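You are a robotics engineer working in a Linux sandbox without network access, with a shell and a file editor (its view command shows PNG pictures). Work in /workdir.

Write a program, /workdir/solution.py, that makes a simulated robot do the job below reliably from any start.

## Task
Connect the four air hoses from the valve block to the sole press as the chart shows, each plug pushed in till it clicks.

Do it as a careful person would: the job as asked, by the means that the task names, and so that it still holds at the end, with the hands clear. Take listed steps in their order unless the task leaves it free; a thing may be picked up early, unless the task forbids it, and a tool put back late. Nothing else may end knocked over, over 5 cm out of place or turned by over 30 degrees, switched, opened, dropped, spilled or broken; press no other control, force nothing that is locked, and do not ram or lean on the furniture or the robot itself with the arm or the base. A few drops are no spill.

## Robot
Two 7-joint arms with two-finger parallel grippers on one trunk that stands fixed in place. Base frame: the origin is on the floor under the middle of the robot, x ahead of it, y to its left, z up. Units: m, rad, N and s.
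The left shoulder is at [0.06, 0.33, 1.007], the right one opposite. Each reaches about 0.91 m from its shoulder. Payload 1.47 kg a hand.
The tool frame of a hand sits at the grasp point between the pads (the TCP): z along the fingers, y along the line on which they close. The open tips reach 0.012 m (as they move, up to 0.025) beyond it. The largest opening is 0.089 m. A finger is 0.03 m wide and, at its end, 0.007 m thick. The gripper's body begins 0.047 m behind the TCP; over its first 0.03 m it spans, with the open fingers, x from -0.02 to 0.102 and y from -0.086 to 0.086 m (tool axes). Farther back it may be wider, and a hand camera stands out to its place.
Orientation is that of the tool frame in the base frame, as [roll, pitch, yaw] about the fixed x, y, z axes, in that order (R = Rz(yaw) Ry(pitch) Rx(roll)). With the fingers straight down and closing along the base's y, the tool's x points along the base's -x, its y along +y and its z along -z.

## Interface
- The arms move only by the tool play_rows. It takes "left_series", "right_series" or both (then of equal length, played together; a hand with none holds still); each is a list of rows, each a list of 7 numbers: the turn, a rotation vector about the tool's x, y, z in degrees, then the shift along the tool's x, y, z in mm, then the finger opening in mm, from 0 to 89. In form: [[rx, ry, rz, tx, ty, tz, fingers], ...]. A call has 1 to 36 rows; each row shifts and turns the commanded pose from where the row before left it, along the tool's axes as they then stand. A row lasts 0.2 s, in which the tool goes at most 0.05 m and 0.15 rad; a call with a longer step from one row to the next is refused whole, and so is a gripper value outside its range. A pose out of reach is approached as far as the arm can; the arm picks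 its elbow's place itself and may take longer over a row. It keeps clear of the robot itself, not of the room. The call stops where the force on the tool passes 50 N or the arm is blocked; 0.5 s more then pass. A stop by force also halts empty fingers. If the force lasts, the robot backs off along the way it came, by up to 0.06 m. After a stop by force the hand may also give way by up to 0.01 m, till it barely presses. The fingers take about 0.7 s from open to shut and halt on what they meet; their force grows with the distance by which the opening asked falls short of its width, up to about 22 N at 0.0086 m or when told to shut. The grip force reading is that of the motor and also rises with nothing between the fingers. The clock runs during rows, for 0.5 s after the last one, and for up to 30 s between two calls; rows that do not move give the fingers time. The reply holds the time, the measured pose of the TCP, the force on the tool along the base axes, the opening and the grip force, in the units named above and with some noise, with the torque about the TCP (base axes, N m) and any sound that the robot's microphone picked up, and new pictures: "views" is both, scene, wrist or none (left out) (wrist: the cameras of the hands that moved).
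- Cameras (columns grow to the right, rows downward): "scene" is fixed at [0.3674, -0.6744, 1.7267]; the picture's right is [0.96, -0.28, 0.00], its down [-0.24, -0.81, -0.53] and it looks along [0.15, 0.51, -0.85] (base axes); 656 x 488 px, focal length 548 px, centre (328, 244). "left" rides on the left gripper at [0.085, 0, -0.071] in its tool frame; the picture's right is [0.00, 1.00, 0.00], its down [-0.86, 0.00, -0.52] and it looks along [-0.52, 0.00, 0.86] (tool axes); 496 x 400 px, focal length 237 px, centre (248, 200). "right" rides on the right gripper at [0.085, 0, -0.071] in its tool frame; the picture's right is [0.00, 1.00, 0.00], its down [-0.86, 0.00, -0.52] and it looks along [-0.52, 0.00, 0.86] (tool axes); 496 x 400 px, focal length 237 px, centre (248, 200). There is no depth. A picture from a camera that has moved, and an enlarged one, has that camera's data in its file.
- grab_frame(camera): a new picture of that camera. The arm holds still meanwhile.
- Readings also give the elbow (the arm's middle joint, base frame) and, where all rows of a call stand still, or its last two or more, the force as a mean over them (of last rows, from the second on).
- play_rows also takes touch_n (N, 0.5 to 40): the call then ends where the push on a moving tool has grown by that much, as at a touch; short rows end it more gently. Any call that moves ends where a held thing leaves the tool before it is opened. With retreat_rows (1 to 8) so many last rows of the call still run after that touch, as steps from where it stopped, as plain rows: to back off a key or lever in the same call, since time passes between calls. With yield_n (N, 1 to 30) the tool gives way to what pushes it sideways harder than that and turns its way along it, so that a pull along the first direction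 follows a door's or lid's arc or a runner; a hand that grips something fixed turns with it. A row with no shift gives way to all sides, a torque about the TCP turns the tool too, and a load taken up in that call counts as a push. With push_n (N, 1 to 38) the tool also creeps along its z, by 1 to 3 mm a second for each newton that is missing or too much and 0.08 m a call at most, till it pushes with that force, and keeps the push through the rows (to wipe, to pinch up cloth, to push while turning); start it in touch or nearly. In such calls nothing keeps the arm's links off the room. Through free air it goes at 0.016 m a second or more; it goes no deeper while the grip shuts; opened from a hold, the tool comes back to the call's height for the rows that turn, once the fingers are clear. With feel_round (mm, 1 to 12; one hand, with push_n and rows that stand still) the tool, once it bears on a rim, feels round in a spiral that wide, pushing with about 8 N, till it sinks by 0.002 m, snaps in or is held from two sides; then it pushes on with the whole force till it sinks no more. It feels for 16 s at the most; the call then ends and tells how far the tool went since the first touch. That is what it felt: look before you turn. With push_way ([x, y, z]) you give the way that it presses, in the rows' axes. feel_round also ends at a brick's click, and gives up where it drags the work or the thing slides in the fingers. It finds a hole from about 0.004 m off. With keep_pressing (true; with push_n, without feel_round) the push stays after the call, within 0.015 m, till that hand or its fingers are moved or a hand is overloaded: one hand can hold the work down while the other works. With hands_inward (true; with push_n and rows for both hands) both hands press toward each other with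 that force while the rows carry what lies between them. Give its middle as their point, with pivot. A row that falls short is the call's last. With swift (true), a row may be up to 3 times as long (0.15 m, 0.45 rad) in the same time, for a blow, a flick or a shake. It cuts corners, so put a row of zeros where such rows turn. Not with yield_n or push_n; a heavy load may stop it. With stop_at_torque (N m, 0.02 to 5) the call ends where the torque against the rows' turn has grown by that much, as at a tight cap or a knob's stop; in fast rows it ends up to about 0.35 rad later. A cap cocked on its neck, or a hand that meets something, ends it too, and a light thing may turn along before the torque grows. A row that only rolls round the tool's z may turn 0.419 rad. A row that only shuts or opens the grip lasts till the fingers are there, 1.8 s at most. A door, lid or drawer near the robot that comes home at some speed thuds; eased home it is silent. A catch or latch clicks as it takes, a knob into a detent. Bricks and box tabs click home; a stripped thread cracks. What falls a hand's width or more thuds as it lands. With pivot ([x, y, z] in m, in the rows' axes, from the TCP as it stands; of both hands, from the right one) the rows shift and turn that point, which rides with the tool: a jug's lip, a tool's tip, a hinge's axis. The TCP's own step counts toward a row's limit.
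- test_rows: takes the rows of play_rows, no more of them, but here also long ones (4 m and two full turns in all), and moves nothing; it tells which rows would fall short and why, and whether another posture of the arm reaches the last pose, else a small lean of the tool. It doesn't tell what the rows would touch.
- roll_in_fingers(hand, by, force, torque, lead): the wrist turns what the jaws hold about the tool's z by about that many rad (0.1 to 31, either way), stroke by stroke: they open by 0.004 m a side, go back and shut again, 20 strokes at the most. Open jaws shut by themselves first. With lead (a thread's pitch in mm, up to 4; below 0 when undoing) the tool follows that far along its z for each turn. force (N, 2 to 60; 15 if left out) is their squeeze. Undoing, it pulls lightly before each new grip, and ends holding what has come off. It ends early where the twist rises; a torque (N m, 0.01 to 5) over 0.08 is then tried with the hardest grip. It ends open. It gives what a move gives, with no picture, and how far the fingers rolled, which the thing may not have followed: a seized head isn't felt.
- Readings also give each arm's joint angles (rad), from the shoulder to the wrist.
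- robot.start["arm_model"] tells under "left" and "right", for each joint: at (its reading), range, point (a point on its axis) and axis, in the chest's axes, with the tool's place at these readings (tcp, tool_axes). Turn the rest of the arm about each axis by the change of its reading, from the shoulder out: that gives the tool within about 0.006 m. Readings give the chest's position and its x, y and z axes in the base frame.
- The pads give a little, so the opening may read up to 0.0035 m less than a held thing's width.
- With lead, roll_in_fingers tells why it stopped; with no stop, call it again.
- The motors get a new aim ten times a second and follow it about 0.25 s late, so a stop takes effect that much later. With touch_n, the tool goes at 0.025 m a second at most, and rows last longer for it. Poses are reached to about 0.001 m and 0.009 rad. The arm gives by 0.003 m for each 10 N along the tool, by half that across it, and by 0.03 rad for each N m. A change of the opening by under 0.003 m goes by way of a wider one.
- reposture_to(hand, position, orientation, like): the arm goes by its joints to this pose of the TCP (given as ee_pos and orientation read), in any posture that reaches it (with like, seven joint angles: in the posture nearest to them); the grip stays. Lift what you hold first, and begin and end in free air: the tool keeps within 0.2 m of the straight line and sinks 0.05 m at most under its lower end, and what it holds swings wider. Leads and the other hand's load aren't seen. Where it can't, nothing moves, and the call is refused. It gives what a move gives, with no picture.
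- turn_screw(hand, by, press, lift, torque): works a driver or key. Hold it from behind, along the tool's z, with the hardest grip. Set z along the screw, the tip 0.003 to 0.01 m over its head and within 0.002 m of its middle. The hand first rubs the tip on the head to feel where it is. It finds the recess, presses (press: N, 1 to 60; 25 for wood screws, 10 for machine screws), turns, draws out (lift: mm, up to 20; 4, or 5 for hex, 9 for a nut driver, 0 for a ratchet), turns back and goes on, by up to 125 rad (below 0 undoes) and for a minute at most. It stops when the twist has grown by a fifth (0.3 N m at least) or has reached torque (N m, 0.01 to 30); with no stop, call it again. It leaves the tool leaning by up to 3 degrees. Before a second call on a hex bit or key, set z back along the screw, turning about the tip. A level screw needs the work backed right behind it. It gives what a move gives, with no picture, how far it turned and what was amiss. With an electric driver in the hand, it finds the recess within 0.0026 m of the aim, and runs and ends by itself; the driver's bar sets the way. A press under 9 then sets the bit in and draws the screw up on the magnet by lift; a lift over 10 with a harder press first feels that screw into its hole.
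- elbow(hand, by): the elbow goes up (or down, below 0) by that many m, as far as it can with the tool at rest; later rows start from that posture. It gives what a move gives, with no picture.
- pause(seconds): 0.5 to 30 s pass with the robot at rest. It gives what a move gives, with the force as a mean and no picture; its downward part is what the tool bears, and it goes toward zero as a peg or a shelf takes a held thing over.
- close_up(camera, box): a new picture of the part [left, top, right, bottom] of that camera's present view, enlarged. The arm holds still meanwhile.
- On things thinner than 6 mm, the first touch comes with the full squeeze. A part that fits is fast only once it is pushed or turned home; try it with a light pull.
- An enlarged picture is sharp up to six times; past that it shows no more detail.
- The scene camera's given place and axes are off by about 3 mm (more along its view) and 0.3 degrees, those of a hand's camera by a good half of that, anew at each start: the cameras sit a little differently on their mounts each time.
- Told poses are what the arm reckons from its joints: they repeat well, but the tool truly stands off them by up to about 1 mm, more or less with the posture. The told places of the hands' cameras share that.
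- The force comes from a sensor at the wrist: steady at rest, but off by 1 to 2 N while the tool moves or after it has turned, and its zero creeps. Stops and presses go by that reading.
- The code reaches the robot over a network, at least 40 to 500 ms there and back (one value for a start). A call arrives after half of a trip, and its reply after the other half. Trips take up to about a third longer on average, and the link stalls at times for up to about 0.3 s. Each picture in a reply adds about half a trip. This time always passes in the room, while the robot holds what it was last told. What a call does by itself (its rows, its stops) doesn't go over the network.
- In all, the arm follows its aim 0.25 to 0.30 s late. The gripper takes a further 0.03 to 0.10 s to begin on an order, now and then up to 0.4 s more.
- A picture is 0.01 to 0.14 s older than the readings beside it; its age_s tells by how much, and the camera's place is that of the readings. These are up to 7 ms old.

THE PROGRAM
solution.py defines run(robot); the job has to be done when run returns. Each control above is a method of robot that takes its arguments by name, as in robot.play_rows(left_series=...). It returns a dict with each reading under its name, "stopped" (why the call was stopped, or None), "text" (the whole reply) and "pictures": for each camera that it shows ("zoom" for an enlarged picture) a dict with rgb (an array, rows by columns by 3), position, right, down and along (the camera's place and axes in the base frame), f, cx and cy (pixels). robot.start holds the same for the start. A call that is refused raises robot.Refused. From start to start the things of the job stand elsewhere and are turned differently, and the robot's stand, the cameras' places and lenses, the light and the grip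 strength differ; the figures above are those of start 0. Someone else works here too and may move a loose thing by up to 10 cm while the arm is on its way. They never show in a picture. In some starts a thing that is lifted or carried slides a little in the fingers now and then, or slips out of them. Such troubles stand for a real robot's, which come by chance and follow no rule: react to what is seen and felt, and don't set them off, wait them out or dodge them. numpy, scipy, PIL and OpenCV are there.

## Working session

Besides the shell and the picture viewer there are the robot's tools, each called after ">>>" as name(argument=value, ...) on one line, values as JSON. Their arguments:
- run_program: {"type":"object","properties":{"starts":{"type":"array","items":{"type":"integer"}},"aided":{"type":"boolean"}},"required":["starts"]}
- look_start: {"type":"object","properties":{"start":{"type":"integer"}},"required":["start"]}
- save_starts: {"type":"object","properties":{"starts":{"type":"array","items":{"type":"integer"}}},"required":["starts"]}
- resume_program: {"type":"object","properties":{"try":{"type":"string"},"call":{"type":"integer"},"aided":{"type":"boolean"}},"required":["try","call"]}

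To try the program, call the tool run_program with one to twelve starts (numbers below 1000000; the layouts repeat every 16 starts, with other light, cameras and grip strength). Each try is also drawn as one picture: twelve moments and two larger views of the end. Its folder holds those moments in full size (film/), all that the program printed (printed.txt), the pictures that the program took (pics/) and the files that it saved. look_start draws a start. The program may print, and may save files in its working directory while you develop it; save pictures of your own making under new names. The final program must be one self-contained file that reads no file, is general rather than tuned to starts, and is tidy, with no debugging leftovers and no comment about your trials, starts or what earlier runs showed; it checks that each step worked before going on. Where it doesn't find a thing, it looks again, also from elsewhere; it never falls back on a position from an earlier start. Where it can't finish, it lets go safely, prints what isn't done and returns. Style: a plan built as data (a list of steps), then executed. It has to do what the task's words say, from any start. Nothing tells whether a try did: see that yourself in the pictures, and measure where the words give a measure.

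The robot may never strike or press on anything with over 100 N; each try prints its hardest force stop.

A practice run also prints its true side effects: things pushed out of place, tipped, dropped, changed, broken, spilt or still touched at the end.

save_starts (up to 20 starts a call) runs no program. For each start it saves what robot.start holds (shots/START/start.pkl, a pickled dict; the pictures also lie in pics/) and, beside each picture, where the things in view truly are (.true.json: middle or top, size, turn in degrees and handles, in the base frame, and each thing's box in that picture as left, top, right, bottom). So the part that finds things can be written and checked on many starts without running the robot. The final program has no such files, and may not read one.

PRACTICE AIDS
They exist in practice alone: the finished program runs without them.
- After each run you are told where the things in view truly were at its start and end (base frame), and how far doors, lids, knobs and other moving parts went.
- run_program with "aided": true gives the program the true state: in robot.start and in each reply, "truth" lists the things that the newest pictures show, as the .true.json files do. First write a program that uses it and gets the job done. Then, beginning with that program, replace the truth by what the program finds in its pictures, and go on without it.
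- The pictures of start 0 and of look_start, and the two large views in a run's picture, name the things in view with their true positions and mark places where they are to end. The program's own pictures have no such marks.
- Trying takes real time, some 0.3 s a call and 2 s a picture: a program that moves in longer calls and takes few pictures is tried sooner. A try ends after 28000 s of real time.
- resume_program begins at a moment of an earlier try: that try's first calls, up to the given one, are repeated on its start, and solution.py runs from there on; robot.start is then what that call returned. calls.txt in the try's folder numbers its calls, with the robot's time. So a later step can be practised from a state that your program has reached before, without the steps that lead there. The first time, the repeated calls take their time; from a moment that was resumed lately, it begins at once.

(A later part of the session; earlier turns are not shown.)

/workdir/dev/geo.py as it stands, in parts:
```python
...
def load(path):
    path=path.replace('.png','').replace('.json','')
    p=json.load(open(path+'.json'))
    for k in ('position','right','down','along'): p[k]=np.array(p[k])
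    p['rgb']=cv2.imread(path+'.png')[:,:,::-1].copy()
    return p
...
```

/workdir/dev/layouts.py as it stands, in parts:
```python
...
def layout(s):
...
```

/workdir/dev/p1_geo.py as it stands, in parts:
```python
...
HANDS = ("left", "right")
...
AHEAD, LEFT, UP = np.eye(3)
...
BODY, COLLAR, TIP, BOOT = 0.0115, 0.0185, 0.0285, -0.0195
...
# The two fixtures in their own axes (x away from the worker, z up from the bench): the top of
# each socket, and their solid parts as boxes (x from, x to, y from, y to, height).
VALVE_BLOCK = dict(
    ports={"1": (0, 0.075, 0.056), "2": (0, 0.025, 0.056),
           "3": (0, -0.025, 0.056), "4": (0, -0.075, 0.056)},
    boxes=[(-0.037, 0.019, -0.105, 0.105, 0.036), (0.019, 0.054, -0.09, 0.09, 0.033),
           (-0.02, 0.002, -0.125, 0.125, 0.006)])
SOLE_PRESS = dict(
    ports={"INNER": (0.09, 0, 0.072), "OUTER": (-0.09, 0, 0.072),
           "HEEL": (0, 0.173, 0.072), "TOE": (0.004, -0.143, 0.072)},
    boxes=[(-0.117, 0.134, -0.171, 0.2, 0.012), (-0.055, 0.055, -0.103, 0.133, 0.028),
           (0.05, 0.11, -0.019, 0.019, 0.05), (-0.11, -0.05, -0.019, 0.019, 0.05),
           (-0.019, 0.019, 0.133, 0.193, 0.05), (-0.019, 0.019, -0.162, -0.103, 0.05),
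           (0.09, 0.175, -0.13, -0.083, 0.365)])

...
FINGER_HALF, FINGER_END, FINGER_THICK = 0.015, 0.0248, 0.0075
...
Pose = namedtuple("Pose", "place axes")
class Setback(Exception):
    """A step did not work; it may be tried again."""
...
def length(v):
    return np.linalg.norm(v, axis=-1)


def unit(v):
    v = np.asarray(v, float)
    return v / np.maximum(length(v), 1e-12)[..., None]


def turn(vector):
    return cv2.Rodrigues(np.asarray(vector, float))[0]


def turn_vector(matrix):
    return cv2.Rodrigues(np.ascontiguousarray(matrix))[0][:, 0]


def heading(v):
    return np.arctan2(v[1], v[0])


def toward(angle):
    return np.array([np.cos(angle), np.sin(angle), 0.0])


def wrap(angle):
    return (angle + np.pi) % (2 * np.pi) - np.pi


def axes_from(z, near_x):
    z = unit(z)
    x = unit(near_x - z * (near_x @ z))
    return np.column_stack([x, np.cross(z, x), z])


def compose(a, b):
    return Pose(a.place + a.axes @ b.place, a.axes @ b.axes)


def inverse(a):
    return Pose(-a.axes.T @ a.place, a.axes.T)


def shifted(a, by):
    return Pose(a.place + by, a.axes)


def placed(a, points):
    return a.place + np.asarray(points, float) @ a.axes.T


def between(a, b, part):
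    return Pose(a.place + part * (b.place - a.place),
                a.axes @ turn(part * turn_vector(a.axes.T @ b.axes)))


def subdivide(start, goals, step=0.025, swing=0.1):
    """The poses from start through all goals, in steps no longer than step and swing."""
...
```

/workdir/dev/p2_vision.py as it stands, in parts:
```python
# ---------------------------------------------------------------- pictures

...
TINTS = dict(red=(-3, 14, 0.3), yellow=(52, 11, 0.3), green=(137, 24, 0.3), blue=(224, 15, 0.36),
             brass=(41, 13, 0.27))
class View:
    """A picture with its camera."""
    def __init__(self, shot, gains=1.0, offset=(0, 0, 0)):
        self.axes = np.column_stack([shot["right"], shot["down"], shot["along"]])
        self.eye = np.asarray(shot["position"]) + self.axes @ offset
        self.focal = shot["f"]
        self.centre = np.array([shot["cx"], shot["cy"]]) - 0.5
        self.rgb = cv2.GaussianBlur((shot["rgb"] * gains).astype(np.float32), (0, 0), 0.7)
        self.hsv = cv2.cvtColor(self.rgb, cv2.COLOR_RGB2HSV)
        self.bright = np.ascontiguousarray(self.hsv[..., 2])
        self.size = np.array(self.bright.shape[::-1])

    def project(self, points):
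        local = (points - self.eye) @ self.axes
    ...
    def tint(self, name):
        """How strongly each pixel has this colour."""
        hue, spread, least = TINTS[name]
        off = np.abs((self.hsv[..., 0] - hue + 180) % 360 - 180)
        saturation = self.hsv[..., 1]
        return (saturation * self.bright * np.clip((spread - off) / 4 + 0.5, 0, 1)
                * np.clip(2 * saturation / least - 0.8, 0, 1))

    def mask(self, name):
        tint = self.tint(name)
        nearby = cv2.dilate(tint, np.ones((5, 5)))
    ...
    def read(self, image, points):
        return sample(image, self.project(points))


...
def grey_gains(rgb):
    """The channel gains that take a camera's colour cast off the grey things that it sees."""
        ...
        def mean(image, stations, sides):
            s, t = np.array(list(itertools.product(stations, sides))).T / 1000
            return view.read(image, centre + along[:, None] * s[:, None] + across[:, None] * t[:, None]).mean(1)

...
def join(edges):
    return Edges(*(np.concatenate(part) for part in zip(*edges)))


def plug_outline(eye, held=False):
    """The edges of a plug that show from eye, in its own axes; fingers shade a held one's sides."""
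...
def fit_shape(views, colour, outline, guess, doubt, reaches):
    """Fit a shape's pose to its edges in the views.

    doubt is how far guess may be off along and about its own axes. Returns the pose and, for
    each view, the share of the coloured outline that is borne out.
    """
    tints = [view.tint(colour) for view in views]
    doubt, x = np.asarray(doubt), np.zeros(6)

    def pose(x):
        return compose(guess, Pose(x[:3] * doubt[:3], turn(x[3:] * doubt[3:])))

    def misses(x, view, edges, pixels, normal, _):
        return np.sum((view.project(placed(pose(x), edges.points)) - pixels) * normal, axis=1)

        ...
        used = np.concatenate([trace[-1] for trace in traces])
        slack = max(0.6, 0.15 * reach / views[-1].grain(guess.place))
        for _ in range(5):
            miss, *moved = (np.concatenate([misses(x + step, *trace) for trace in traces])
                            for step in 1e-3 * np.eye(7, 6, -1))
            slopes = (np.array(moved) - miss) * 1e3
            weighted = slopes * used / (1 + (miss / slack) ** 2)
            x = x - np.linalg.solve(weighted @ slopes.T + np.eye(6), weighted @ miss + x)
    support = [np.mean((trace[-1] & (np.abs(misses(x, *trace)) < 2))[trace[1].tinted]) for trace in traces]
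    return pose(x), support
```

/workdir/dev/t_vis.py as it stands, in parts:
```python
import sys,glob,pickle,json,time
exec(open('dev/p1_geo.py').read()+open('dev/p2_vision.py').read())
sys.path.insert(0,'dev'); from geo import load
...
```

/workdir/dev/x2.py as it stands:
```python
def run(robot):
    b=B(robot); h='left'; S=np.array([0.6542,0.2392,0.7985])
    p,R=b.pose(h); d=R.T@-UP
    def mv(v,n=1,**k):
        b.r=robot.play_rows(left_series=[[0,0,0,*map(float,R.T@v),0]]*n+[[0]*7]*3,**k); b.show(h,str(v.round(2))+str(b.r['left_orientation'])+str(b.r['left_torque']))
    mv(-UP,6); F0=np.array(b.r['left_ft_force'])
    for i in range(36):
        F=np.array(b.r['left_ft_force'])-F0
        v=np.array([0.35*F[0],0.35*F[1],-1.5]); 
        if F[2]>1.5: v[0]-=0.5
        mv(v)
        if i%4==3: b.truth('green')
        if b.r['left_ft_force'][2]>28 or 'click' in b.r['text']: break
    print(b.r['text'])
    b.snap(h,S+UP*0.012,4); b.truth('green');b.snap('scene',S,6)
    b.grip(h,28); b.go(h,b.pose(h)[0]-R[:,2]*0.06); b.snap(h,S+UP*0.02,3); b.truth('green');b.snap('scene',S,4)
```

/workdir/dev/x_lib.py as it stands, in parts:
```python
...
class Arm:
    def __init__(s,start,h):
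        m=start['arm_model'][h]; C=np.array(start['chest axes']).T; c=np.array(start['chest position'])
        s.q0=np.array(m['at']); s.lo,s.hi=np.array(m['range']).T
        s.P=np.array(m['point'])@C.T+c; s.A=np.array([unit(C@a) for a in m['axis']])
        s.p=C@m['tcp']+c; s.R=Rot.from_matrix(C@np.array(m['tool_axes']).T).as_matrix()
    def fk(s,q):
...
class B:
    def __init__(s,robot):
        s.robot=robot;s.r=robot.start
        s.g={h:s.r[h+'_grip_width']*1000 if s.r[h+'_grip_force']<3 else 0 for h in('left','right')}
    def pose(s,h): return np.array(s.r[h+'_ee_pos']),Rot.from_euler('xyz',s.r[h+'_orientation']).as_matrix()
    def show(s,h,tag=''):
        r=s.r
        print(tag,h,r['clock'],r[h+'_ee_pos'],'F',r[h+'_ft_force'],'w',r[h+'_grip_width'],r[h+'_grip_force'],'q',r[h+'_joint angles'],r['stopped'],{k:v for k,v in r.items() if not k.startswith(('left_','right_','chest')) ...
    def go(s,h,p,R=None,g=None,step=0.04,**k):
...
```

```bash
cd /workdir; cat > dev/p3_arm.py <<'E'

# ---------------------------------------------------------------- the arms

MOST_ROWS = 36


class Arm:
    """One arm: its kinematics, its moves and its camera."""

    def __init__(self, robot, name):
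        self.robot, self.name, self.reply = robot, name, robot.start
        model = robot.start["arm_model"][name]
        chest = Pose(np.array(robot.start["chest position"]), np.array(robot.start["chest axes"]).T)
        tool_x, _, tool_z = np.array(model["tool_axes"]) @ chest.axes.T
        self.model_joints = np.array(model["at"])
        self.model_tool = Pose(placed(chest, model["tcp"]), axes_from(tool_z, tool_x))
        self.pivots = placed(chest, model["point"])
        self.hinges = unit(np.array(model["axis"]) @ chest.axes.T)
        self.low, self.high = np.array(model["range"]).T
        self.shoulder = self.pivots[0]
        self.aim, self.opening = self.pose, WIDE_OPEN
        self.first_shot = robot.start["pictures"][name]
        self.gains, self.offset = grey_gains(self.first_shot["rgb"]), np.zeros(3)

    def reading(self, what):
        return np.array(self.reply[f"{self.name}_{what}"], float)

    @property
    def pose(self):
        return Pose(self.reading("ee_pos"), Rotation.from_euler("xyz", self.reading("orientation")).as_matrix())

    @property
    def joints(self):
        return self.reading("joint angles")

    @property
    def force(self):
        return self.reading("mean force" if f"{self.name}_mean force" in self.reply else "ft_force")

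    @property
    def holding(self):
        return self.opening == 0 and self.reading("grip_width") > 2 * FLAT - 0.003

    # Kinematics.

    def forward(self, joints):
        """The tool's pose at these joint angles, with each joint's point and axis."""
        axes, shift = np.eye(3), np.zeros(3)
        pivots, hinges = np.empty((7, 3)), np.empty((7, 3))
        for k, change in enumerate(joints - self.model_joints):
            pivots[k], hinges[k] = axes @ self.pivots[k] + shift, axes @ self.hinges[k]
            axes = axes @ turn(change * self.hinges[k])
            shift = pivots[k] - axes @ self.pivots[k]
        return compose(Pose(shift, axes), self.model_tool), pivots, hinges

    def solve(self, goal, joints, rounds=40):
        """The joint angles nearest to the given ones that reach goal, or None."""
        for _ in range(rounds):
            pose, pivots, hinges = self.forward(joints)
            miss = np.r_[goal.place - pose.place, 0.3 * turn_vector(goal.axes @ pose.axes.T)]
            if miss @ miss < 1e-6:
                return joints
            slopes = np.hstack([np.cross(hinges, pose.place - pivots), 0.3 * hinges])
            step = slopes @ np.linalg.solve(slopes.T @ slopes + (1e-4 + 0.1 * miss @ miss) * np.eye(6), miss)
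            joints = np.clip(joints + step / max(1, np.abs(step).max() / 0.4), self.low + 0.05, self.high - 0.05)
        return None

    def strain(self, joints):
        """How awkward a posture is: joints near their ends, the elbow straight or swung out."""
        spare = np.minimum(joints - self.low, self.high - joints)
        return (np.sum(np.maximum(0, 1 - spare / 0.4) ** 2) * 3 + max(0, 1.2 - joints[3]) ** 2 * 4
                + (np.sin(joints[1]) * np.sin(joints[2])) ** 2 + 0.05 * joints[2] ** 2)

    def follow(self, joints, poses):
        """The joint angles at each of the poses, or None where the arm can't go smoothly."""
        track = [joints]
        for pose in poses:
            track.append(self.solve(pose, track[-1], 10))
            if track[-1] is None or np.abs(track[-1] - track[-2]).max() > 0.7:
                return None
        return track[1:]

    def postures(self, goal):
        """The different postures with the elbow up that reach goal, easiest first."""
        wrist = goal.place - 0.25 * goal.axes[:, 2] - self.shoulder
        found = []
        for forearm, bend in ((0, 1.3), (-1.6, 1.3), (1.6, 1.3), (0, -0.6)):
            seed = np.array([heading(wrist) * self.hinges[0, 2], 0.3, 0, 1.8, forearm, bend, 0])
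            tool, _, hinges = self.forward(seed)
            seed[6] = wrap(turn_vector(goal.axes @ tool.axes.T) @ hinges[6])
            for roll in (seed[6], -2.6 * np.sign(seed[6])):
                joints = self.solve(goal, np.r_[seed[:6], roll])
                if joints is not None and all(np.abs(joints - other)[4:].max() > 0.8 for other in found):
                    found.append(joints)
        return sorted(found, key=self.strain)

    # Moves.

    def rows(self, poses):
        steps = [compose(inverse(a), b) for a, b in zip([self.aim] + poses, poses)]
        rows = [np.r_[np.degrees(turn_vector(step.axes)), 1000 * step.place, 1000 * self.opening] for step in steps]
        return {f"{self.name}_series": np.array(rows).tolist()}

    def reaches(self, poses):
        some = poses[::-1][::1 + len(poses) // MOST_ROWS][::-1]
        try:
            return "fall short" not in self.robot.test_rows(**self.rows(some))["text"]
        except self.robot.Refused:
            return False

    def move(self, *goals, step=0.025, swing=0.1, still=0, touch=None):
        """Go straight through the goals; with touch, tells whether a touch of that force ended it."""
        poses = subdivide(self.aim, goals, step, swing) + [goals[-1]] * still
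        options = {"touch_n": touch} if touch else {}
        for first in range(0, len(poses), MOST_ROWS):
            part = poses[first:first + MOST_ROWS]
            self.reply = self.robot.play_rows(**self.rows(part), **options)
            self.aim = part[-1]
            if self.reply["stopped"] or "out of reach" in self.reply["text"]:
                self.aim = self.pose
                if touch and self.reply["stopped"]:
                    return True
                raise Setback(self.reply["stopped"] or f"the {self.name} hand fell short")
        return False

    def settle(self, goal):
        """Go to goal in free air, and make up for what the joints leave short."""
        self.move(goal, step=0.015, still=1)
        for _ in range(2):
            miss = goal.place - self.pose.place
            if length(miss) > 0.0005:
                self.move(Pose(self.aim.place + miss, goal.axes @ self.pose.axes.T @ self.aim.axes), still=1)

    def grip(self, opening):
        self.opening = opening
        self.move(self.aim, still=2)

    def reposture(self, joints):
        """Go to this posture by the joints; tells whether the robot found a way."""
        goal = self.forward(joints)[0]
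        try:
            self.reply = self.robot.reposture_to(
                hand=self.name, position=goal.place.tolist(), like=joints.tolist(),
                orientation=Rotation.from_matrix(goal.axes).as_euler("xyz").tolist())
        except self.robot.Refused:
            return False
        self.aim = self.pose
        if self.reply["stopped"]:
            raise Setback(self.reply["stopped"])
        return True

    # The camera.

    def look(self, target=None, span=None):
        """A new picture; with target, an enlarged one that is about span wide at that point."""
        if target is None:
            return View(self.robot.grab_frame(camera=self.name)["pictures"][self.name], self.gains, self.offset)
        shot = self.first_shot
        size = np.array(shot["rgb"].shape[1::-1])
        local = (placed(inverse(self.pose), target) - CAMERA_PLACE) @ CAMERA_AXES
        scale = shot["f"] / max(local[2], 0.05)
        half = size / 2 * np.clip(span * scale / size[0], 1 / 6, 1)
        middle = np.clip((shot["cx"], shot["cy"]) + scale * local[:2], half, size - half)
        reply = self.robot.close_up(camera=self.name, box=np.r_[middle - half, middle + half].tolist())
        return View(reply["pictures"]["zoom"], self.gains, self.offset)

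E
cat runs/008_start0/pics/022_zoom.json; cat runs/008_start0/pics/000_left.json; for s in 1 2 3 4 5; do python -c "
import json;j=json.load(open('shots/$s/pics/000_left.json'));print(j['f'],j['cx'],j['cy'])
import pickle;s=pickle.load(open('shots/$s/start.pkl','rb'));print(s['left_ee_pos'],s['right_ee_pos'],s['chest position'])"; done; grep -h -i "short\|reach" runs/*/printed.txt | cut -c1-600 | head
```

```text
{"position": [0.4762, 0.364, 0.901], "right": [-0.0057, -1.0, -0.0049], "down": [-1.0, 0.0058, -0.0036], "along": [0.0036, 0.0049, -1.0], "f": 1184.9, "cx": 245.5, "cy": 185.0, "age_s": 0.023}{"position": [0.2937, 0.0971, 1.2464], "right": [0.0025, 1.0, 0.0004], "down": [0.8563, -0.0024, 0.5165], "along": [0.5165, -0.0009, -0.8563], "f": 237.0, "cx": 248.0, "cy": 200.0, "age_s": 0.048}237.0 248.0 200.0
[0.3811, 0.0902, 1.2241] [0.3247, -0.2194, 1.2044] [0.0001, -0.0001, 1.007]
237.0 248.0 200.0
[0.3501, 0.1746, 1.1827] [0.3707, -0.1262, 1.199] [-0.0001, -0.0001, 1.0071]
237.0 248.0 200.0
[0.3205, 0.2253, 1.1847] [0.3685, -0.1333, 1.2487] [0.0, -0.0001, 1.0071]
237.0 248.0 200.0
[0.3573, 0.1613, 1.1927] [0.3461, -0.1826, 1.1791] [-0.0, -0.0001, 1.007]
237.0 248.0 200.0
[0.3076, 0.2425, 1.2438] [0.4889, -0.0699, 1.1495] [0.0001, -0.0001, 1.0071]
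{'stopped': None, 'text': 'every row is in reach', 'every row is in reach': '', 'truth': [{'name': 'green air hose', 'centre': [0.513, 0.108, 0.743], 'corners': [[0.552, -0.129, 0.747], [0.472, 0.342, 0.747], [0.472, 0.342, 0.747], [0.552, -0.129, 0.747]], 'top_z': 0.747}, {'name': 'green hose plug', 'centre': [0.475, 0.364, 0.747], 'size': [0.014, 0.016, 0.048], 'yaw': -6.0, 'tilt': 90, 'foot_top_z': [0.74, 0.754]}, {'name': 'green hose plug', 'centre': [0.55, -0.151, 0.747], 'size': [0.014, 0.016, 0.048], 'yaw': -8.0, 'tilt': 90, 'foot_top_z': [0.74, 0.754]}, {'name': 'red air hose', 'centre
{'stopped': None, 'text': 'every row is in reach', 'every row is in reach': '', 'truth': [{'name': 'green air hose', 'centre': [0.513, 0.108, 0.743], 'corners': [[0.552, -0.129, 0.747], [0.472, 0.342, 0.747], [0.472, 0.342, 0.747], [0.552, -0.129, 0.747]], 'top_z': 0.747}, {'name': 'green hose plug', 'centre': [0.475, 0.364, 0.747], 'size': [0.014, 0.016, 0.048], 'yaw': -6.0, 'tilt': 90, 'foot_top_z': [0.74, 0.754]}, {'name': 'green hose plug', 'centre': [0.55, -0.151, 0.747], 'size': [0.014, 0.016, 0.048], 'yaw': -8.0, 'tilt': 90, 'foot_top_z': [0.74, 0.754]}, {'name': 'red air hose', 'centre
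{'stopped': None, 'text': 'every row is in reach', 'every row is in reach': '', 'truth': [{'name': 'green air hose', 'centre': [0.513, 0.108, 0.743], 'corners': [[0.552, -0.129, 0.747], [0.472, 0.342, 0.747], [0.472, 0.342, 0.747], [0.552, -0.129, 0.747]], 'top_z': 0.747}, {'name': 'green hose plug', 'centre': [0.475, 0.364, 0.747], 'size': [0.014, 0.016, 0.048], 'yaw': -6.0, 'tilt': 90, 'foot_top_z': [0.74, 0.754]}, {'name': 'green hose plug', 'centre': [0.55, -0.151, 0.747], 'size': [0.014, 0.016, 0.048], 'yaw': -8.0, 'tilt': 90, 'foot_top_z': [0.74, 0.754]}, {'name': 'red air hose', 'centre
{'stopped': None, 'text': 'right hand would fall short: row 9, 10 (row 9: the arm is stretched; short by 0.013 m and 0.017 rad; no clear posture reaches the last pose from here; it does with the tool turned by [0.349, -0.367, -0.122] rad about the base axes)', 'right hand would fall short': 'row 9, 10 (row 9: the arm is stretched; short by 0.013 m and 0.017 rad; no clear posture reaches the last pose from here; it does with the tool turned by [0.349, -0.367, -0.122] rad about the base axes)', 'truth': [{'name': 'green air hose', 'centre': [0.513, 0.108, 0.743], 'corners': [[0.552, -0.129, 0.74
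{'stopped': None, 'text': 'every row is in reach', 'every row is in reach': '', 'truth': [{'name': 'green air hose', 'centre': [0.513, 0.108, 0.743], 'corners': [[0.552, -0.129, 0.747], [0.472, 0.342, 0.747], [0.472, 0.342, 0.747], [0.552, -0.129, 0.747]], 'top_z': 0.747}, {'name': 'green hose plug', 'centre': [0.475, 0.364, 0.747], 'size': [0.014, 0.016, 0.048], 'yaw': -6.0, 'tilt': 90, 'foot_top_z': [0.74, 0.754]}, {'name': 'green hose plug', 'centre': [0.55, -0.151, 0.747], 'size': [0.014, 0.016, 0.048], 'yaw': -8.0, 'tilt': 90, 'foot_top_z': [0.74, 0.754]}, {'name': 'red air hose', 'centre
go err [-25.8952 -67.3317  97.6299] [-0.179  -0.1522  0.4264] left 4.1 [0.4478, 0.2871, 0.9045] F [1.1, 0.7, 0.9] w 0.0295 0.0 q [2.431, -1.733, -1.101, 2.105, -1.571, 2.663, -3.058] None {'left hand out of reach, approached as far as the arm can': 'row 12 (row 12: joint 7 at its end (1 is at the shoulder); short by 0.029 m and 0.122 rad)', "left joints allow a turn about the tool's z of": [0.0, -6.109]}
go err [-24.8952 -67.7317 128.2299] [-0.1761 -0.151   0.4279] left 10.8 [0.4488, 0.2867, 0.9031] F [1.3, 0.7, 0.9] w 0.0295 0.0 q [2.423, -1.716, -1.115, 2.103, -1.564, 2.642, -3.061] None {'left hand out of reach, approached as far as the arm can': 'row 1 (row 1: joint 7 at its end (1 is at the shoulder); short by 0.037 m and 0.122 rad)', "left joints allow a turn about the tool's z of": [0.0, -6.109]}
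go err [-24.8952 -67.7317 142.2299] [-0.1781 -0.1514  0.428 ] left 11.8 [0.4488, 0.2867, 0.9031] F [-0.3, -0.1, 0.1] w 0.0295 0.0 q [2.431, -1.737, -1.103, 2.103, -1.576, 2.663, -3.061] None {'left hand out of reach, approached as far as the arm can': 'row 1 (row 1: joint 7 at its end (1 is at the shoulder); short by 0.004 m and 0.017 rad)', "left joints allow a turn about the tool's z of": [0.0, -5.76]}
go err [ 0.   0.1 -1. ] [-0.177  -0.152   0.4273] left 12.7 [0.4488, 0.2868, 0.9031] F [-0.3, 0.0, 0.0] w 0.0295 0.0 q [2.431, -1.735, -1.103, 2.103, -1.576, 2.663, -3.061] None {'left hand out of reach, approached as far as the arm can': 'row 1 (row 1: joint 7 at its end (1 is at the shoulder); short by 0.0 m and 0.122 rad)', "left joints allow a turn about the tool's z of": [0.0, -5.76]}
go err [-25.1952 -67.6317  56.2299] [-0.1771 -0.1512  0.4279] left 15.6 [0.4485, 0.2868, 0.9031] F [-0.1, 0.0, 0.0] w 0.0 17.9 q [2.431, -1.735, -1.103, 2.105, -1.574, 2.662, -3.06] None {'left hand out of reach, approached as far as the arm can': 'row 1 (row 1: joint 7 at its end (1 is at the shoulder); short by 0.023 m and 0.122 rad)', "left joints allow a turn about the tool's z of": [0.0, -5.76]}
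```

```bash
cd /workdir; python - <<'E'
s=open('dev/p2_vision.py').read()
s=s.replace('''    doubt is how far guess may be off along and about its own axes. Returns the pose and, for
    each view, the share of the coloured outline that is borne out.
''','''    doubt is how far guess may be off along and about its own axes. Returns the pose and the
    share of the outline that the last view bears out.
''')
s=s.replace('''    support = [np.mean((trace[-1] & (np.abs(misses(x, *trace)) < 2))[trace[1].tinted]) for trace in traces]
    return pose(x), support
''','''    borne_out = traces[-1][-1] * np.exp(-(misses(x, *traces[-1]) / 1.5) ** 2)
    return pose(x), 0.6 * borne_out[edges.tinted].mean() + 0.4 * borne_out.mean()


def fit_plug(view, colour, guess, held=False):
    """The exact pose of a plug near guess, however it has rolled, tipped or slid, or None."""
    doubt = (0.004, 0.0015, 0.004, 0.05, 0.2, 0.2) if held else (0.02, 0.008, 0.008, 0.2, 0.2, 0.2)
    best, most = None, 0.45
    for slide, tip, roll in itertools.product((0, 0.007, -0.007), (0, 0.5, -0.5), (0, 0.35, -0.35)):
        start = compose(guess, Pose(slide * UP, turn(tip * LEFT) @ turn(roll * UP)))
        plug, support = fit_shape([view], colour, lambda eye: plug_outline(eye, held), start, doubt,
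                                  (0.005, 0.003, 0.0015, 0.0008))
        if support > most:
            best, most = plug, support
        if most > 0.82:
            break
    return best
''')
s=s.replace('''        """How strongly each pixel has this colour."""
        hue, spread, least = TINTS[name]
        off = np.abs((self.hsv[..., 0] - hue + 180) % 360 - 180)
        saturation = self.hsv[..., 1]
        return (saturation * self.bright * np.clip((spread - off) / 4 + 0.5, 0, 1)
                * np.clip(2 * saturation / least - 0.8, 0, 1))
''','''        """How strongly each pixel has this colour."""
        if name not in self.tints:
            hue, spread, least = TINTS[name]
            off = np.abs((self.hsv[..., 0] - hue + 180) % 360 - 180)
            saturation = self.hsv[..., 1]
            self.tints[name] = (saturation * self.bright * np.clip((spread - off) / 4 + 0.5, 0, 1)
                                * np.clip(2 * saturation / least - 0.8, 0, 1))
        return self.tints[name]
''').replace('''        self.size = np.array(self.bright.shape[::-1])
''','''        self.size = np.array(self.bright.shape[::-1])
        self.tints = {}
''')
open('dev/p2_vision.py','w').write(s)
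E
cat > dev/p4_cell.py <<'E'

# ---------------------------------------------------------------- the work place

LEANS = np.radians((45, 53, 38))        # of the fingers against the plug's axis
GRIP_STATION = 0.003                    # where along the plug the fingers' corner passes its axis
GRIP_DEPTH = 0.006                      # and by how much
GRIP_OPENING = 0.024
FINGER_CORNER = np.array([-FINGER_HALF, 0, FINGER_END])
PIN_LENGTH = TIP - COLLAR
STAGING, LOOKOUT, LIFT, HOVER = 0.26, 0.13, 0.07, 0.05      # heights over a grasp or a seat

# The hand behind the fingers as balls (x, y, z, radius) in tool axes.
HAND_BALLS = np.array(
    [(0, side * y, z, r) for side in (-1, 1) for y, z, r in ((25, -25, 17), (42, -48, 22), (22, -70, 28))]
    + [(0, 0, -100, 44), (0, 0, -138, 48), (0, 0, -178, 42), (0, 0, -220, 48), (0, 0, -265, 55),
       (-47, 0, -100, 27), (92, 0, -82, 21), (68, 0, -100, 12), (48, 0, -116, 12)]) / 1000

Route = namedtuple("Route", "cost arm joints lean side poses")


def grasp_for(plug, lean, depth=GRIP_DEPTH):
    """The tool pose that takes a lying plug, leaning back over its hose."""
    lying = axes_from(plug.axes[:, 2], UP)
    axes = lying @ turn(-lean * LEFT)
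    return Pose(plug.place + lying @ (-depth, 0, GRIP_STATION) - axes @ FINGER_CORNER, axes)


def seat_for(socket, held, side):
    """The tool pose, with the hand toward the heading side, at which a held plug is home."""
    axes = axes_from(-UP, toward(side)) @ axes_from(held.axes[:, 2], -UP).T
    return Pose(socket - axes @ placed(held, COLLAR * UP), axes)


def carry_path(start, end, yaw, arch):
    """The poses from start to end, turning by yaw about the vertical and passing arch over the end."""
    count = 2 + int(max(length(end.place - start.place) / 0.025, np.hypot(yaw, np.pi / 2) / 0.09))
    unturned = Pose(end.place, turn(-yaw * UP) @ end.axes)
    top = max(start.place[2], end.place[2] + arch)
    poses = []
    for part in np.linspace(0, 1, count):
        pose = between(start, unturned, part)
        height = np.interp(part, (0, 0.25, 0.85, 1), (start.place[2], top, top, end.place[2]))
        poses.append(Pose(np.r_[pose.place[:2], height], turn(part * yaw * UP) @ pose.axes))
    return poses


class Bench:
    """The fixtures, what is plugged into them, and the ways of a hand among them."""

    def __init__(self, valves, press):
        self.level = (valves.place[2] + press.place[2]) / 2
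        self.fixtures = [(VALVE_BLOCK, valves), (SOLE_PRESS, press)]
        self.ports = {name: placed(pose, port) for fixture, pose in self.fixtures
                      for name, port in fixture["ports"].items()}
        self.plugged = {}           # port: colour

    def gap(self, points):
        """The distance of points from the fixtures with their sockets and seated plugs."""
        gaps = []
        for fixture, pose in self.fixtures:
            boxes = list(fixture["boxes"])
            for name, (x, y, z) in fixture["ports"].items():
                boxes.append((x - 0.008, x + 0.008, y - 0.008, y + 0.008, z + (COLLAR - BOOT) * (name in self.plugged)))
            x0, x1, y0, y1, top = np.array(boxes).T
            x, y, z = np.moveaxis(placed(inverse(pose), points)[..., None], -2, 0)
            outside = np.maximum(0, [np.maximum(x0 - x, x - x1), np.maximum(y0 - y, y - y1), z - top])
            gaps.append(np.linalg.norm(outside, axis=0).min(-1))
        return np.minimum(*gaps)

    def hose_gap(self, points):
        """The distance of points from where the connected hoses roughly hang."""
        line = [np.zeros((1, 3))]
        for first, last in itertools.combinations(self.plugged, 2):
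            if self.plugged[first] == self.plugged[last]:
                line += [np.linspace(self.ports[first], self.ports[last], 25) + rise * UP for rise in (0.04, 0.07)]
        return length(points[..., None, :] - np.concatenate(line)).min(-1)

    def hand_gaps(self, poses):
        """At each pose, how far the hand's body is from anything solid, and from the hoses."""
        balls = np.array([placed(pose, HAND_BALLS[:, :3]) for pose in poses])
        solid = np.minimum(self.gap(balls), balls[..., 2] - self.level)
        return (solid - HAND_BALLS[:, 3]).min(1), (self.hose_gap(balls) - HAND_BALLS[:, 3]).min(1)

    def finger_gap(self, poses, opening):
        skin = [(x, side * (opening / 2 + thick), z) for x in np.linspace(-FINGER_HALF, FINGER_HALF, 5)
                for z in (FINGER_END, 0.017, 0.01, -0.005, -0.02) for side in (-1, 1)
                for thick in (0, FINGER_THICK if z > 0.01 else 0.013)]
        return self.gap(np.array([placed(pose, skin) for pose in poses])).min()

    def arm_gap(self, arm, track):
        """How near the hand and the forearm come to anything solid in these postures."""
        poses, pivots, _ = zip(*(arm.forward(joints) for joints in track))
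        forearm = np.array([np.linspace(points[3], points[5], 7) for points in pivots])
        return min(self.hand_gaps(poses)[0].min(), np.minimum(self.gap(forearm), forearm[..., 2] - self.level).min() - 0.065)

    def can_grasp(self, grasp):
        way = [shifted(grasp, rise * UP) for rise in (0.004, 0.015, 0.04, 0.08)]
        return self.finger_gap(way, GRIP_OPENING) > 0.001 and self.hand_gaps(way)[0].min() > 0.003

    def carries(self, grasp, held, port, tail):
        """The free ways (cost, side, poses) from a grasp to over a port, best first.

        tail is where the hose leads; the hand stays on the other side of the plug.
        """
        socket, start = self.ports[port], shifted(grasp, LIFT * UP)
        pointing = heading(grasp.axes @ held.axes[:, 2])
        found = []
        for side in np.radians(np.arange(90, 271, 10)):
            seat = seat_for(socket, held, side)
            solid, soft = self.hand_gaps([seat, shifted(seat, 0.04 * UP), shifted(seat, -0.06 * seat.axes[:, 2])])
            if solid.min() < 0.004:
                continue
            apart = abs(wrap(heading(tail - socket) - side))
            cost = (0.3 * abs(wrap(side - np.pi)) + 3 * max(0, 1.9 - apart) ** 2
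                    + 100 * max(0, 0.015 - solid.min()) + 40 * max(0, 0.02 - soft.min()))
            for yaw in wrap(side - pointing) + 2 * np.pi * np.array([-1, 0, 1]):
                ways = []
                for arch in (0.01, 0.05, 0.09) if abs(yaw) < 4 else ():
                    poses = carry_path(start, shifted(seat, HOVER * UP), yaw, arch)
                    pins = np.array([placed(compose(pose, held), TIP * UP) for pose in poses])
                    solid_way, soft_way = self.hand_gaps(poses)
                    bearing = np.unwrap([heading(tail - pin) for pin in pins]) - np.linspace(pointing, pointing + yaw, len(pins))
                    if solid_way.min() > 0.012 and self.gap(pins).min() > 0.025:
                        brush = min(soft_way.min(), self.hose_gap(pins[:-3]).min() - 0.02)
                        ways.append((cost + 0.2 * abs(yaw) + 5 * arch + 40 * max(0, 0.015 - brush)
                                     + 4 * max(0, 0.8 - np.abs(wrap(bearing[len(pins) // 3:])).min()), side, poses))
                found += sorted(ways, key=lambda way: way[0])[:1]
        return sorted(found, key=lambda way: way[0])

    def routes(self, arm, joints, lean, carries):
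        """The carries that this arm can make from this posture, best first."""
        approach = arm.follow(joints, subdivide(arm.forward(joints)[0], [shifted(carries[0][2][0], -LIFT * UP)], 0.04))
        found = []
        for cost, side, poses in carries if approach else ():
            if found and cost > min(route.cost for route in found) + 0.5:
                break
            track = arm.follow(approach[-1], poses + [shifted(poses[-1], -(HOVER + 0.01) * UP)])
            if track and self.arm_gap(arm, track[-2::-4]) > 0.01:
                strain = max(map(arm.strain, approach + track)) + arm.strain(track[-1])
                jerk = np.abs(np.diff(approach + track[1:-1], axis=0)).max()
                found.append(Route(cost + strain + 3 * jerk, arm, joints, lean, side, poses))
        return sorted(found, key=lambda route: route.cost)

    def best_routes(self, arms, plug, port, tail):
        """The best route for each hand, lean and posture that can take this plug to the port."""
        found = []
        for rank, lean in enumerate(LEANS):
            grasp = grasp_for(plug, lean)
            carries = self.can_grasp(grasp) and self.carries(grasp, compose(inverse(grasp), plug), port, tail)
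            for arm in arms if carries else ():
                for joints in arm.postures(shifted(grasp, STAGING * UP)):
                    found += [route._replace(cost=route.cost + rank) for route in self.routes(arm, joints, lean, carries)[:1]]
            if found and min(route.cost for route in found) < 5:
                break
        return sorted(found, key=lambda route: route.cost)

E
python - <<'E'
s=open('/workdir/dev/p1_geo.py').read()
s=s.replace("(0.09, 0.175, -0.13, -0.083, 0.365)])","(0.09, 0.175, -0.13, -0.083, 0.365), (0.175, 0.6, -0.2, 0.8, 0.3)])")
s=s.replace("# each socket, and their solid parts as boxes (x from, x to, y from, y to, height).","# each socket, and their solid parts as boxes (x from, x to, y from, y to, height). The press's\n# last box keeps the hands away from what stands behind it.")
open('/workdir/dev/p1_geo.py','w').write(s)
E
cat > dev/t_plan.py <<'E'
import sys,pickle,time,types
exec(''.join(open(f'dev/{n}.py').read() for n in('p1_geo','p2_vision','p3_arm','p4_cell')))
sys.path.insert(0,'dev'); from layouts import *
np.set_printoptions(precision=2,suppress=True,linewidth=170)
robot=types.SimpleNamespace(start=pickle.load(open('shots/0/start.pkl','rb')))
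arms=[Arm(robot,h) for h in HANDS]
for s in map(int,sys.argv[1:]):
    L=layout(s);v=np.r_[VAL[s],.74];b=Bench(Pose(v,np.eye(3)),Pose(v+(.056,-.354,0),np.eye(3)))
    for col,V,P in(('yellow','4','OUTER'),('blue','3','TOE'),('red','2','HEEL'),('green','1','INNER')):
        A,B=[Pose(c,axes_from(a,UP)) for c,a in L[col][0]]
        seq=[(A,V),(B,P)]
        if length(B.place-b.ports[V])>length(A.place-b.ports[P]): seq.reverse()
        tail=seq[1][0].place
        for plug,port in seq:
            t=time.time();r=b.best_routes(arms,plug,port,tail)
            print(s,col,port,plug.place,int(np.degrees(heading(plug.axes[:,2]))),'%.1fs'%(time.time()-t),[(x.arm.name[0],round(float(x.cost),1),round(np.degrees(x.lean)),round(np.degrees(x.side))) for x in r[:4]],r[0].joints if r else 'NONE')
            b.plugged[port]=col;tail=b.ports[port]
E
export OMP_NUM_THREADS=1; (python dev/t_plan.py 0 1 2 3 4 5 6 7 > /tmp/p1.txt &  python dev/t_plan.py 8 9 10 11 12 13 14 15 > /tmp/p2.txt; wait); cat /tmp/p1.txt | head -64; grep NONE /tmp/p2.txt
```

```text
0 yellow OUTER [ 0.54 -0.47  0.75] -84 0.4s [('r', 1.3, 45, 240), ('r', 6.2, 45, 220)] [ 0.15 -0.01 -0.12  2.04 -0.85  1.21  1.86]
0 yellow 4 [ 0.51 -0.07  0.75] 92 0.4s [('r', 1.3, 45, 160)] [ 0.11 -0.01  0.13  2.05  0.88  1.12 -1.79]
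0 blue 3 [0.53 0.29 0.75] 79 0.4s [('l', 1.1, 45, 120), ('l', 5.3, 45, 180)] [ 0.55  0.07 -0.11  1.91 -0.75  1.44  2.04]
0 blue TOE [ 0.46 -0.29  0.75] -97 0.5s [('r', 1.0, 45, 210)] [ 0.57  0.03 -0.08  1.94 -0.62  1.68  2.28]
0 red 2 [0.57 0.3  0.75] 90 0.3s [('l', 1.1, 45, 120)] [ 0.49  0.27 -0.11  1.65 -0.69  1.57  2.08]
0 red HEEL [ 0.56 -0.09  0.75] -90 0.6s [('r', 3.4, 45, 210), ('r', 4.5, 45, 270), ('l', 5.3, 45, 190), ('l', 6.1, 45, 190)] [ 0.78  0.76 -0.12  0.89 -0.56  1.97  2.15]
0 green 1 [0.47 0.36 0.75] 82 0.5s [('l', 1.1, 45, 140), ('l', 3.1, 45, 160)] [ 0.44 -0.17 -0.09  2.18 -0.79  1.41  2.03]
0 green INNER [ 0.55 -0.15  0.75] -95 0.4s [('r', 3.3, 45, 200)] [ 0.71  0.58 -0.1   1.18 -0.55  1.9   2.23]
1 yellow OUTER [ 0.51 -0.41  0.75] -90 0.4s [('r', 1.1, 45, 230), ('r', 5.4, 45, 260)] [ 0.31 -0.02 -0.11  2.02 -0.78  1.4   2.02]
1 yellow 4 [ 0.51 -0.    0.75] 90 0.4s [('r', 1.5, 45, 160)] [ 0.25  0.04  0.14  2.    0.91  0.97 -1.67]
1 blue TOE [ 0.45 -0.48  0.75] -93 0.4s [('r', 1.3, 45, 220), ('r', 3.9, 45, 200)] [ 0.15 -0.21 -0.09  2.23 -0.83  1.34  1.98]
1 blue 3 [0.49 0.11 0.75] 87 0.4s [('l', 0.9, 45, 160), ('r', 1.7, 45, 170), ('r', 1.8, 45, 170)] [ 0.85  0.4  -0.09  1.45 -0.55  1.83  2.29]
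1 red 2 [0.55 0.22 0.75] 90 0.3s [('l', 1.1, 45, 120)] [ 0.62  0.34 -0.1   1.54 -0.63  1.68  2.15]
1 red HEEL [ 0.55 -0.16  0.75] -90 0.5s [('r', 3.2, 45, 210)] [ 0.71  0.47 -0.1   1.35 -0.59  1.79  2.18]
1 green INNER [ 0.45 -0.35  0.75] -90 0.4s [('r', 4.3, 45, 200)] [ 0.46 -0.15 -0.08  2.14 -0.73  1.52  2.13]
1 green 1 [0.45 0.17 0.75] 90 0.5s [('l', 1.0, 45, 130), ('r', 2.9, 45, 190), ('r', 3.0, 45, 180)] [ 0.8   0.16 -0.08  1.76 -0.56  1.76  2.34]
2 yellow OUTER [ 0.42 -0.42  0.75] -87 0.4s [('r', 1.4, 45, 260), ('r', 3.1, 45, 260), ('l', 5.5, 45, 90), ('l', 5.6, 45, 90)] [ 0.3  -0.35 -0.08  2.35 -0.81  1.4   2.01]
2 yellow 4 [ 0.4  -0.02  0.75] 92 0.5s [('l', 1.2, 45, 120), ('r', 1.6, 45, 160)] [ 1.05  0.66 -0.07  1.01 -0.4   2.13  2.5 ]
2 blue TOE [ 0.37 -0.35  0.75] -93 0.5s [('r', 1.3, 45, 220)] [ 0.54 -0.37 -0.06  2.34 -0.67  1.63  2.24]
2 blue 3 [0.41 0.24 0.75] 74 0.5s [('l', 1.2, 45, 140), ('l', 2.6, 45, 140), ('r', 3.4, 45, 190)] [ 0.78 -0.25 -0.07  2.22 -0.67  1.55  2.16]
2 red 2 [0.46 0.42 0.75] 90 0.3s [('l', 1.1, 45, 140), ('l', 3.4, 45, 140)] [ 0.3  -0.18 -0.09  2.19 -0.79  1.41  2.04]
2 red HEEL [0.47 0.03 0.75] -90 0.4s [('l', 3.7, 45, 210), ('l', 5.6, 45, 200)] [ 0.25 -0.11  0.12  2.17  0.93  0.99 -1.71]
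2 green 1 [0.42 0.43 0.75] 79 0.4s [('l', 1.5, 45, 140), ('l', 3.0, 45, 130)] [ 0.27 -0.46 -0.07  2.46 -0.86  1.3   1.91]
2 green INNER [ 0.33 -0.09  0.75] -99 0.5s [('r', 3.8, 45, 200), ('l', 4.0, 45, 200), ('l', 16.6, 45, 100)] [ 1.01  0.2  -0.04  1.69 -0.33  1.97  2.68]
3 yellow OUTER [ 0.57 -0.18  0.75] -92 0.4s [('r', 1.1, 45, 250), ('l', 1.4, 45, 200), ('l', 1.9, 45, 210)] [ 0.66  0.53 -0.11  1.26 -0.59  1.81  2.16]
3 yellow 4 [0.58 0.23 0.75] 87 0.5s [('l', 1.0, 45, 120)] [ 0.6   0.4  -0.11  1.48 -0.65  1.65  2.09]
3 blue 3 [0.51 0.41 0.75] 79 0.3s [('l', 1.2, 45, 140), ('l', 2.5, 45, 140)] [ 0.28 -0.14 -0.1   2.15 -0.81  1.25  1.88]
3 blue TOE [ 0.46 -0.18  0.75] -95 0.6s [('r', 1.0, 45, 230)] [ 0.77  0.22 -0.08  1.69 -0.53  1.8   2.37]
3 red 2 [0.57 0.49 0.75] 90 0.4s [('l', 1.1, 45, 140), ('l', 5.8, 45, 160)] [ 0.14  0.13 -0.13  1.87 -0.81  1.27  1.88]
3 red HEEL [0.57 0.1  0.75] -87 0.4s [('l', 3.2, 45, 210)] [ 0.02  0.12  0.15  1.9   0.86  1.11 -1.76]
3 green 1 [0.46 0.51 0.75] 90 0.3s [('l', 1.4, 45, 120), ('l', 3.2, 45, 130)] [ 0.06 -0.23 -0.1   2.26 -0.87  1.23  1.89]
3 green INNER [0.41 0.11 0.75] -97 0.4s [('l', 4.6, 45, 190), ('l', 12.7, 45, 160)] [ 0.05 -0.31  0.09  2.33  0.87  1.25 -1.9 ]
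4 yellow OUTER [ 0.44 -0.43  0.75] -108 0.4s [('r', 1.1, 45, 240), ('r', 2.7, 45, 240)] [ 0.22 -0.09 -0.08  2.07 -0.66  1.56  2.18]
4 yellow 4 [ 0.57 -0.05  0.76] 62 0.0s [] NONE
4 blue 3 [0.45 0.29 0.75] 90 0.3s [('l', 1.1, 45, 130)] [ 0.59 -0.08 -0.08  2.06 -0.67  1.6   2.22]
4 blue TOE [ 0.44 -0.29  0.75] -90 0.5s [('r', 1.1, 45, 220)] [ 0.6  -0.09 -0.08  2.07 -0.67  1.61  2.22]
4 red 2 [0.52 0.43 0.75] 90 0.4s [('l', 1.1, 45, 130), ('l', 5.6, 45, 90)] [ 0.26 -0.01 -0.11  2.02 -0.8   1.36  1.98]
4 red HEEL [0.52 0.04 0.75] -90 0.4s [('l', 3.4, 45, 210)] [ 0.16  0.04  0.14  2.01  0.89  1.04 -1.73]
4 green 1 [0.45 0.41 0.75] 97 0.3s [('l', 1.0, 45, 140)] [ 0.3  -0.13 -0.09  2.13 -0.74  1.5   2.12]
4 green INNER [ 0.52 -0.11  0.75] -81 0.5s [('r', 3.6, 45, 200)] [ 0.84  0.42 -0.1   1.42 -0.6   1.76  2.19]
5 yellow OUTER [ 0.44 -0.2   0.75] -96 0.6s [('r', 1.1, 45, 250), ('l', 1.5, 45, 200), ('l', 1.8, 45, 210)] [ 0.74  0.14 -0.08  1.79 -0.54  1.79  2.38]
5 yellow 4 [0.49 0.2  0.75] 84 0.6s [('l', 1.1, 45, 130), ('r', 4.2, 45, 190), ('r', 4.4, 45, 190)] [ 0.73  0.15 -0.09  1.8  -0.64  1.65  2.22]
5 blue 3 [0.41 0.45 0.75] 87 0.4s [('l', 1.3, 45, 140), ('l', 3.0, 45, 130)] [ 0.23 -0.4  -0.08  2.4  -0.83  1.36  1.97]
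5 blue TOE [ 0.38 -0.14  0.75] -92 0.6s [('r', 1.2, 45, 230), ('l', 2.2, 45, 190)] [ 0.91  0.11 -0.06  1.81 -0.47  1.85  2.49]
5 red 2 [0.46 0.44 0.75] 87 0.3s [('l', 1.2, 45, 140), ('l', 3.5, 45, 150)] [ 0.23 -0.22 -0.09  2.25 -0.83  1.33  1.97]
5 red HEEL [0.45 0.06 0.75] -92 0.5s [('l', 3.4, 45, 210), ('l', 5.0, 45, 210), ('l', 8.2, 45, 230)] [ 0.2  -0.19  0.1   2.25  0.92  1.07 -1.77]
5 green 1 [0.37 0.5  0.75] 84 0.4s [('l', 1.7, 45, 130), ('l', 3.2, 45, 140)] [ 0.06 -0.6  -0.07  2.57 -0.88  1.24  1.81]
5 green INNER [ 0.33 -0.03  0.75] -94 0.5s [('l', 4.1, 45, 200), ('r', 5.9, 45, 200), ('l', 11.1, 45, 160)] [ 0.61 -0.41  0.07  2.47  0.96  0.83 -1.56]
6 yellow OUTER [ 0.55 -0.46  0.75] -84 0.4s [('r', 1.2, 45, 250), ('r', 6.1, 45, 230)] [ 0.2   0.05 -0.13  1.97 -0.84  1.25  1.88]
6 yellow 4 [ 0.52 -0.05  0.75] 92 0.4s [('r', 1.4, 45, 160)] [ 0.13  0.06  0.14  1.97  0.88  1.09 -1.76]
6 blue TOE [ 0.47 -0.35  0.75] -92 0.4s [('r', 1.0, 45, 220)] [ 0.45 -0.06 -0.09  2.06 -0.71  1.54  2.15]
6 blue 3 [0.5  0.24 0.75] 87 0.4s [('l', 1.0, 45, 120)] [ 0.65  0.14 -0.09  1.81 -0.65  1.63  2.2 ]
6 red 2 [0.6  0.44 0.75] 84 0.3s [('l', 1.1, 45, 120)] [ 0.23  0.21 -0.14  1.77 -0.8   1.28  1.86]
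6 red HEEL [0.57 0.05 0.75] -95 0.4s [('l', 3.2, 45, 210), ('l', 4.6, 45, 210)] [ 0.09  0.23  0.15  1.76  0.82  1.17 -1.76]
6 green INNER [ 0.43 -0.26  0.75] -92 0.4s [('r', 4.2, 45, 200)] [ 0.68 -0.04 -0.07  2.01 -0.61  1.69  2.31]
6 green 1 [0.44 0.27 0.75] 90 0.4s [('l', 1.0, 45, 140)] [ 0.64 -0.05 -0.08  2.03 -0.65  1.64  2.25]
7 yellow OUTER [ 0.53 -0.48  0.75] -87 0.4s [('r', 1.6, 45, 270), ('r', 5.9, 45, 270)] [ 0.14 -0.01 -0.12  2.03 -0.84  1.24  1.89]
7 yellow 4 [ 0.35 -0.14  0.75] 140 0.3s [('r', 0.9, 45, 160), ('r', 9.6, 45, 220)] [ 0.12 -0.14  0.07  2.09  0.56  1.69 -2.34]
7 blue TOE [ 0.43 -0.36  0.75] -91 0.4s [('r', 1.1, 45, 220)] [ 0.46 -0.22 -0.08  2.21 -0.72  1.55  2.17]
7 blue 3 [0.45 0.23 0.75] 90 0.4s [('l', 1.0, 45, 130), ('r', 2.7, 45, 180), ('r', 2.8, 45, 180)] [ 0.72  0.03 -0.08  1.93 -0.61  1.69  2.29]
7 red HEEL [ 0.45 -0.09  0.75] -99 0.4s [('r', 3.5, 45, 270), ('l', 3.6, 45, 220)] [ 0.85  0.48 -0.07  1.31 -0.44  2.    2.47]
7 red 2 [0.52 0.29 0.75] 82 0.3s [('l', 1.1, 45, 130)] [ 0.55  0.05 -0.1   1.94 -0.74  1.48  2.08]
7 green 1 [0.54 0.37 0.75] 87 0.4s [('l', 1.0, 45, 130), ('l', 6.0, 45, 130)] [ 0.37  0.08 -0.11  1.9  -0.76  1.42  2.01]
7 green INNER [ 0.39 -0.12  0.75] -108 0.3s [('r', 3.6, 45, 200), ('l', 7.1, 45, 170)] [ 0.84  0.27 -0.05  1.6  -0.34  1.98  2.65]
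```

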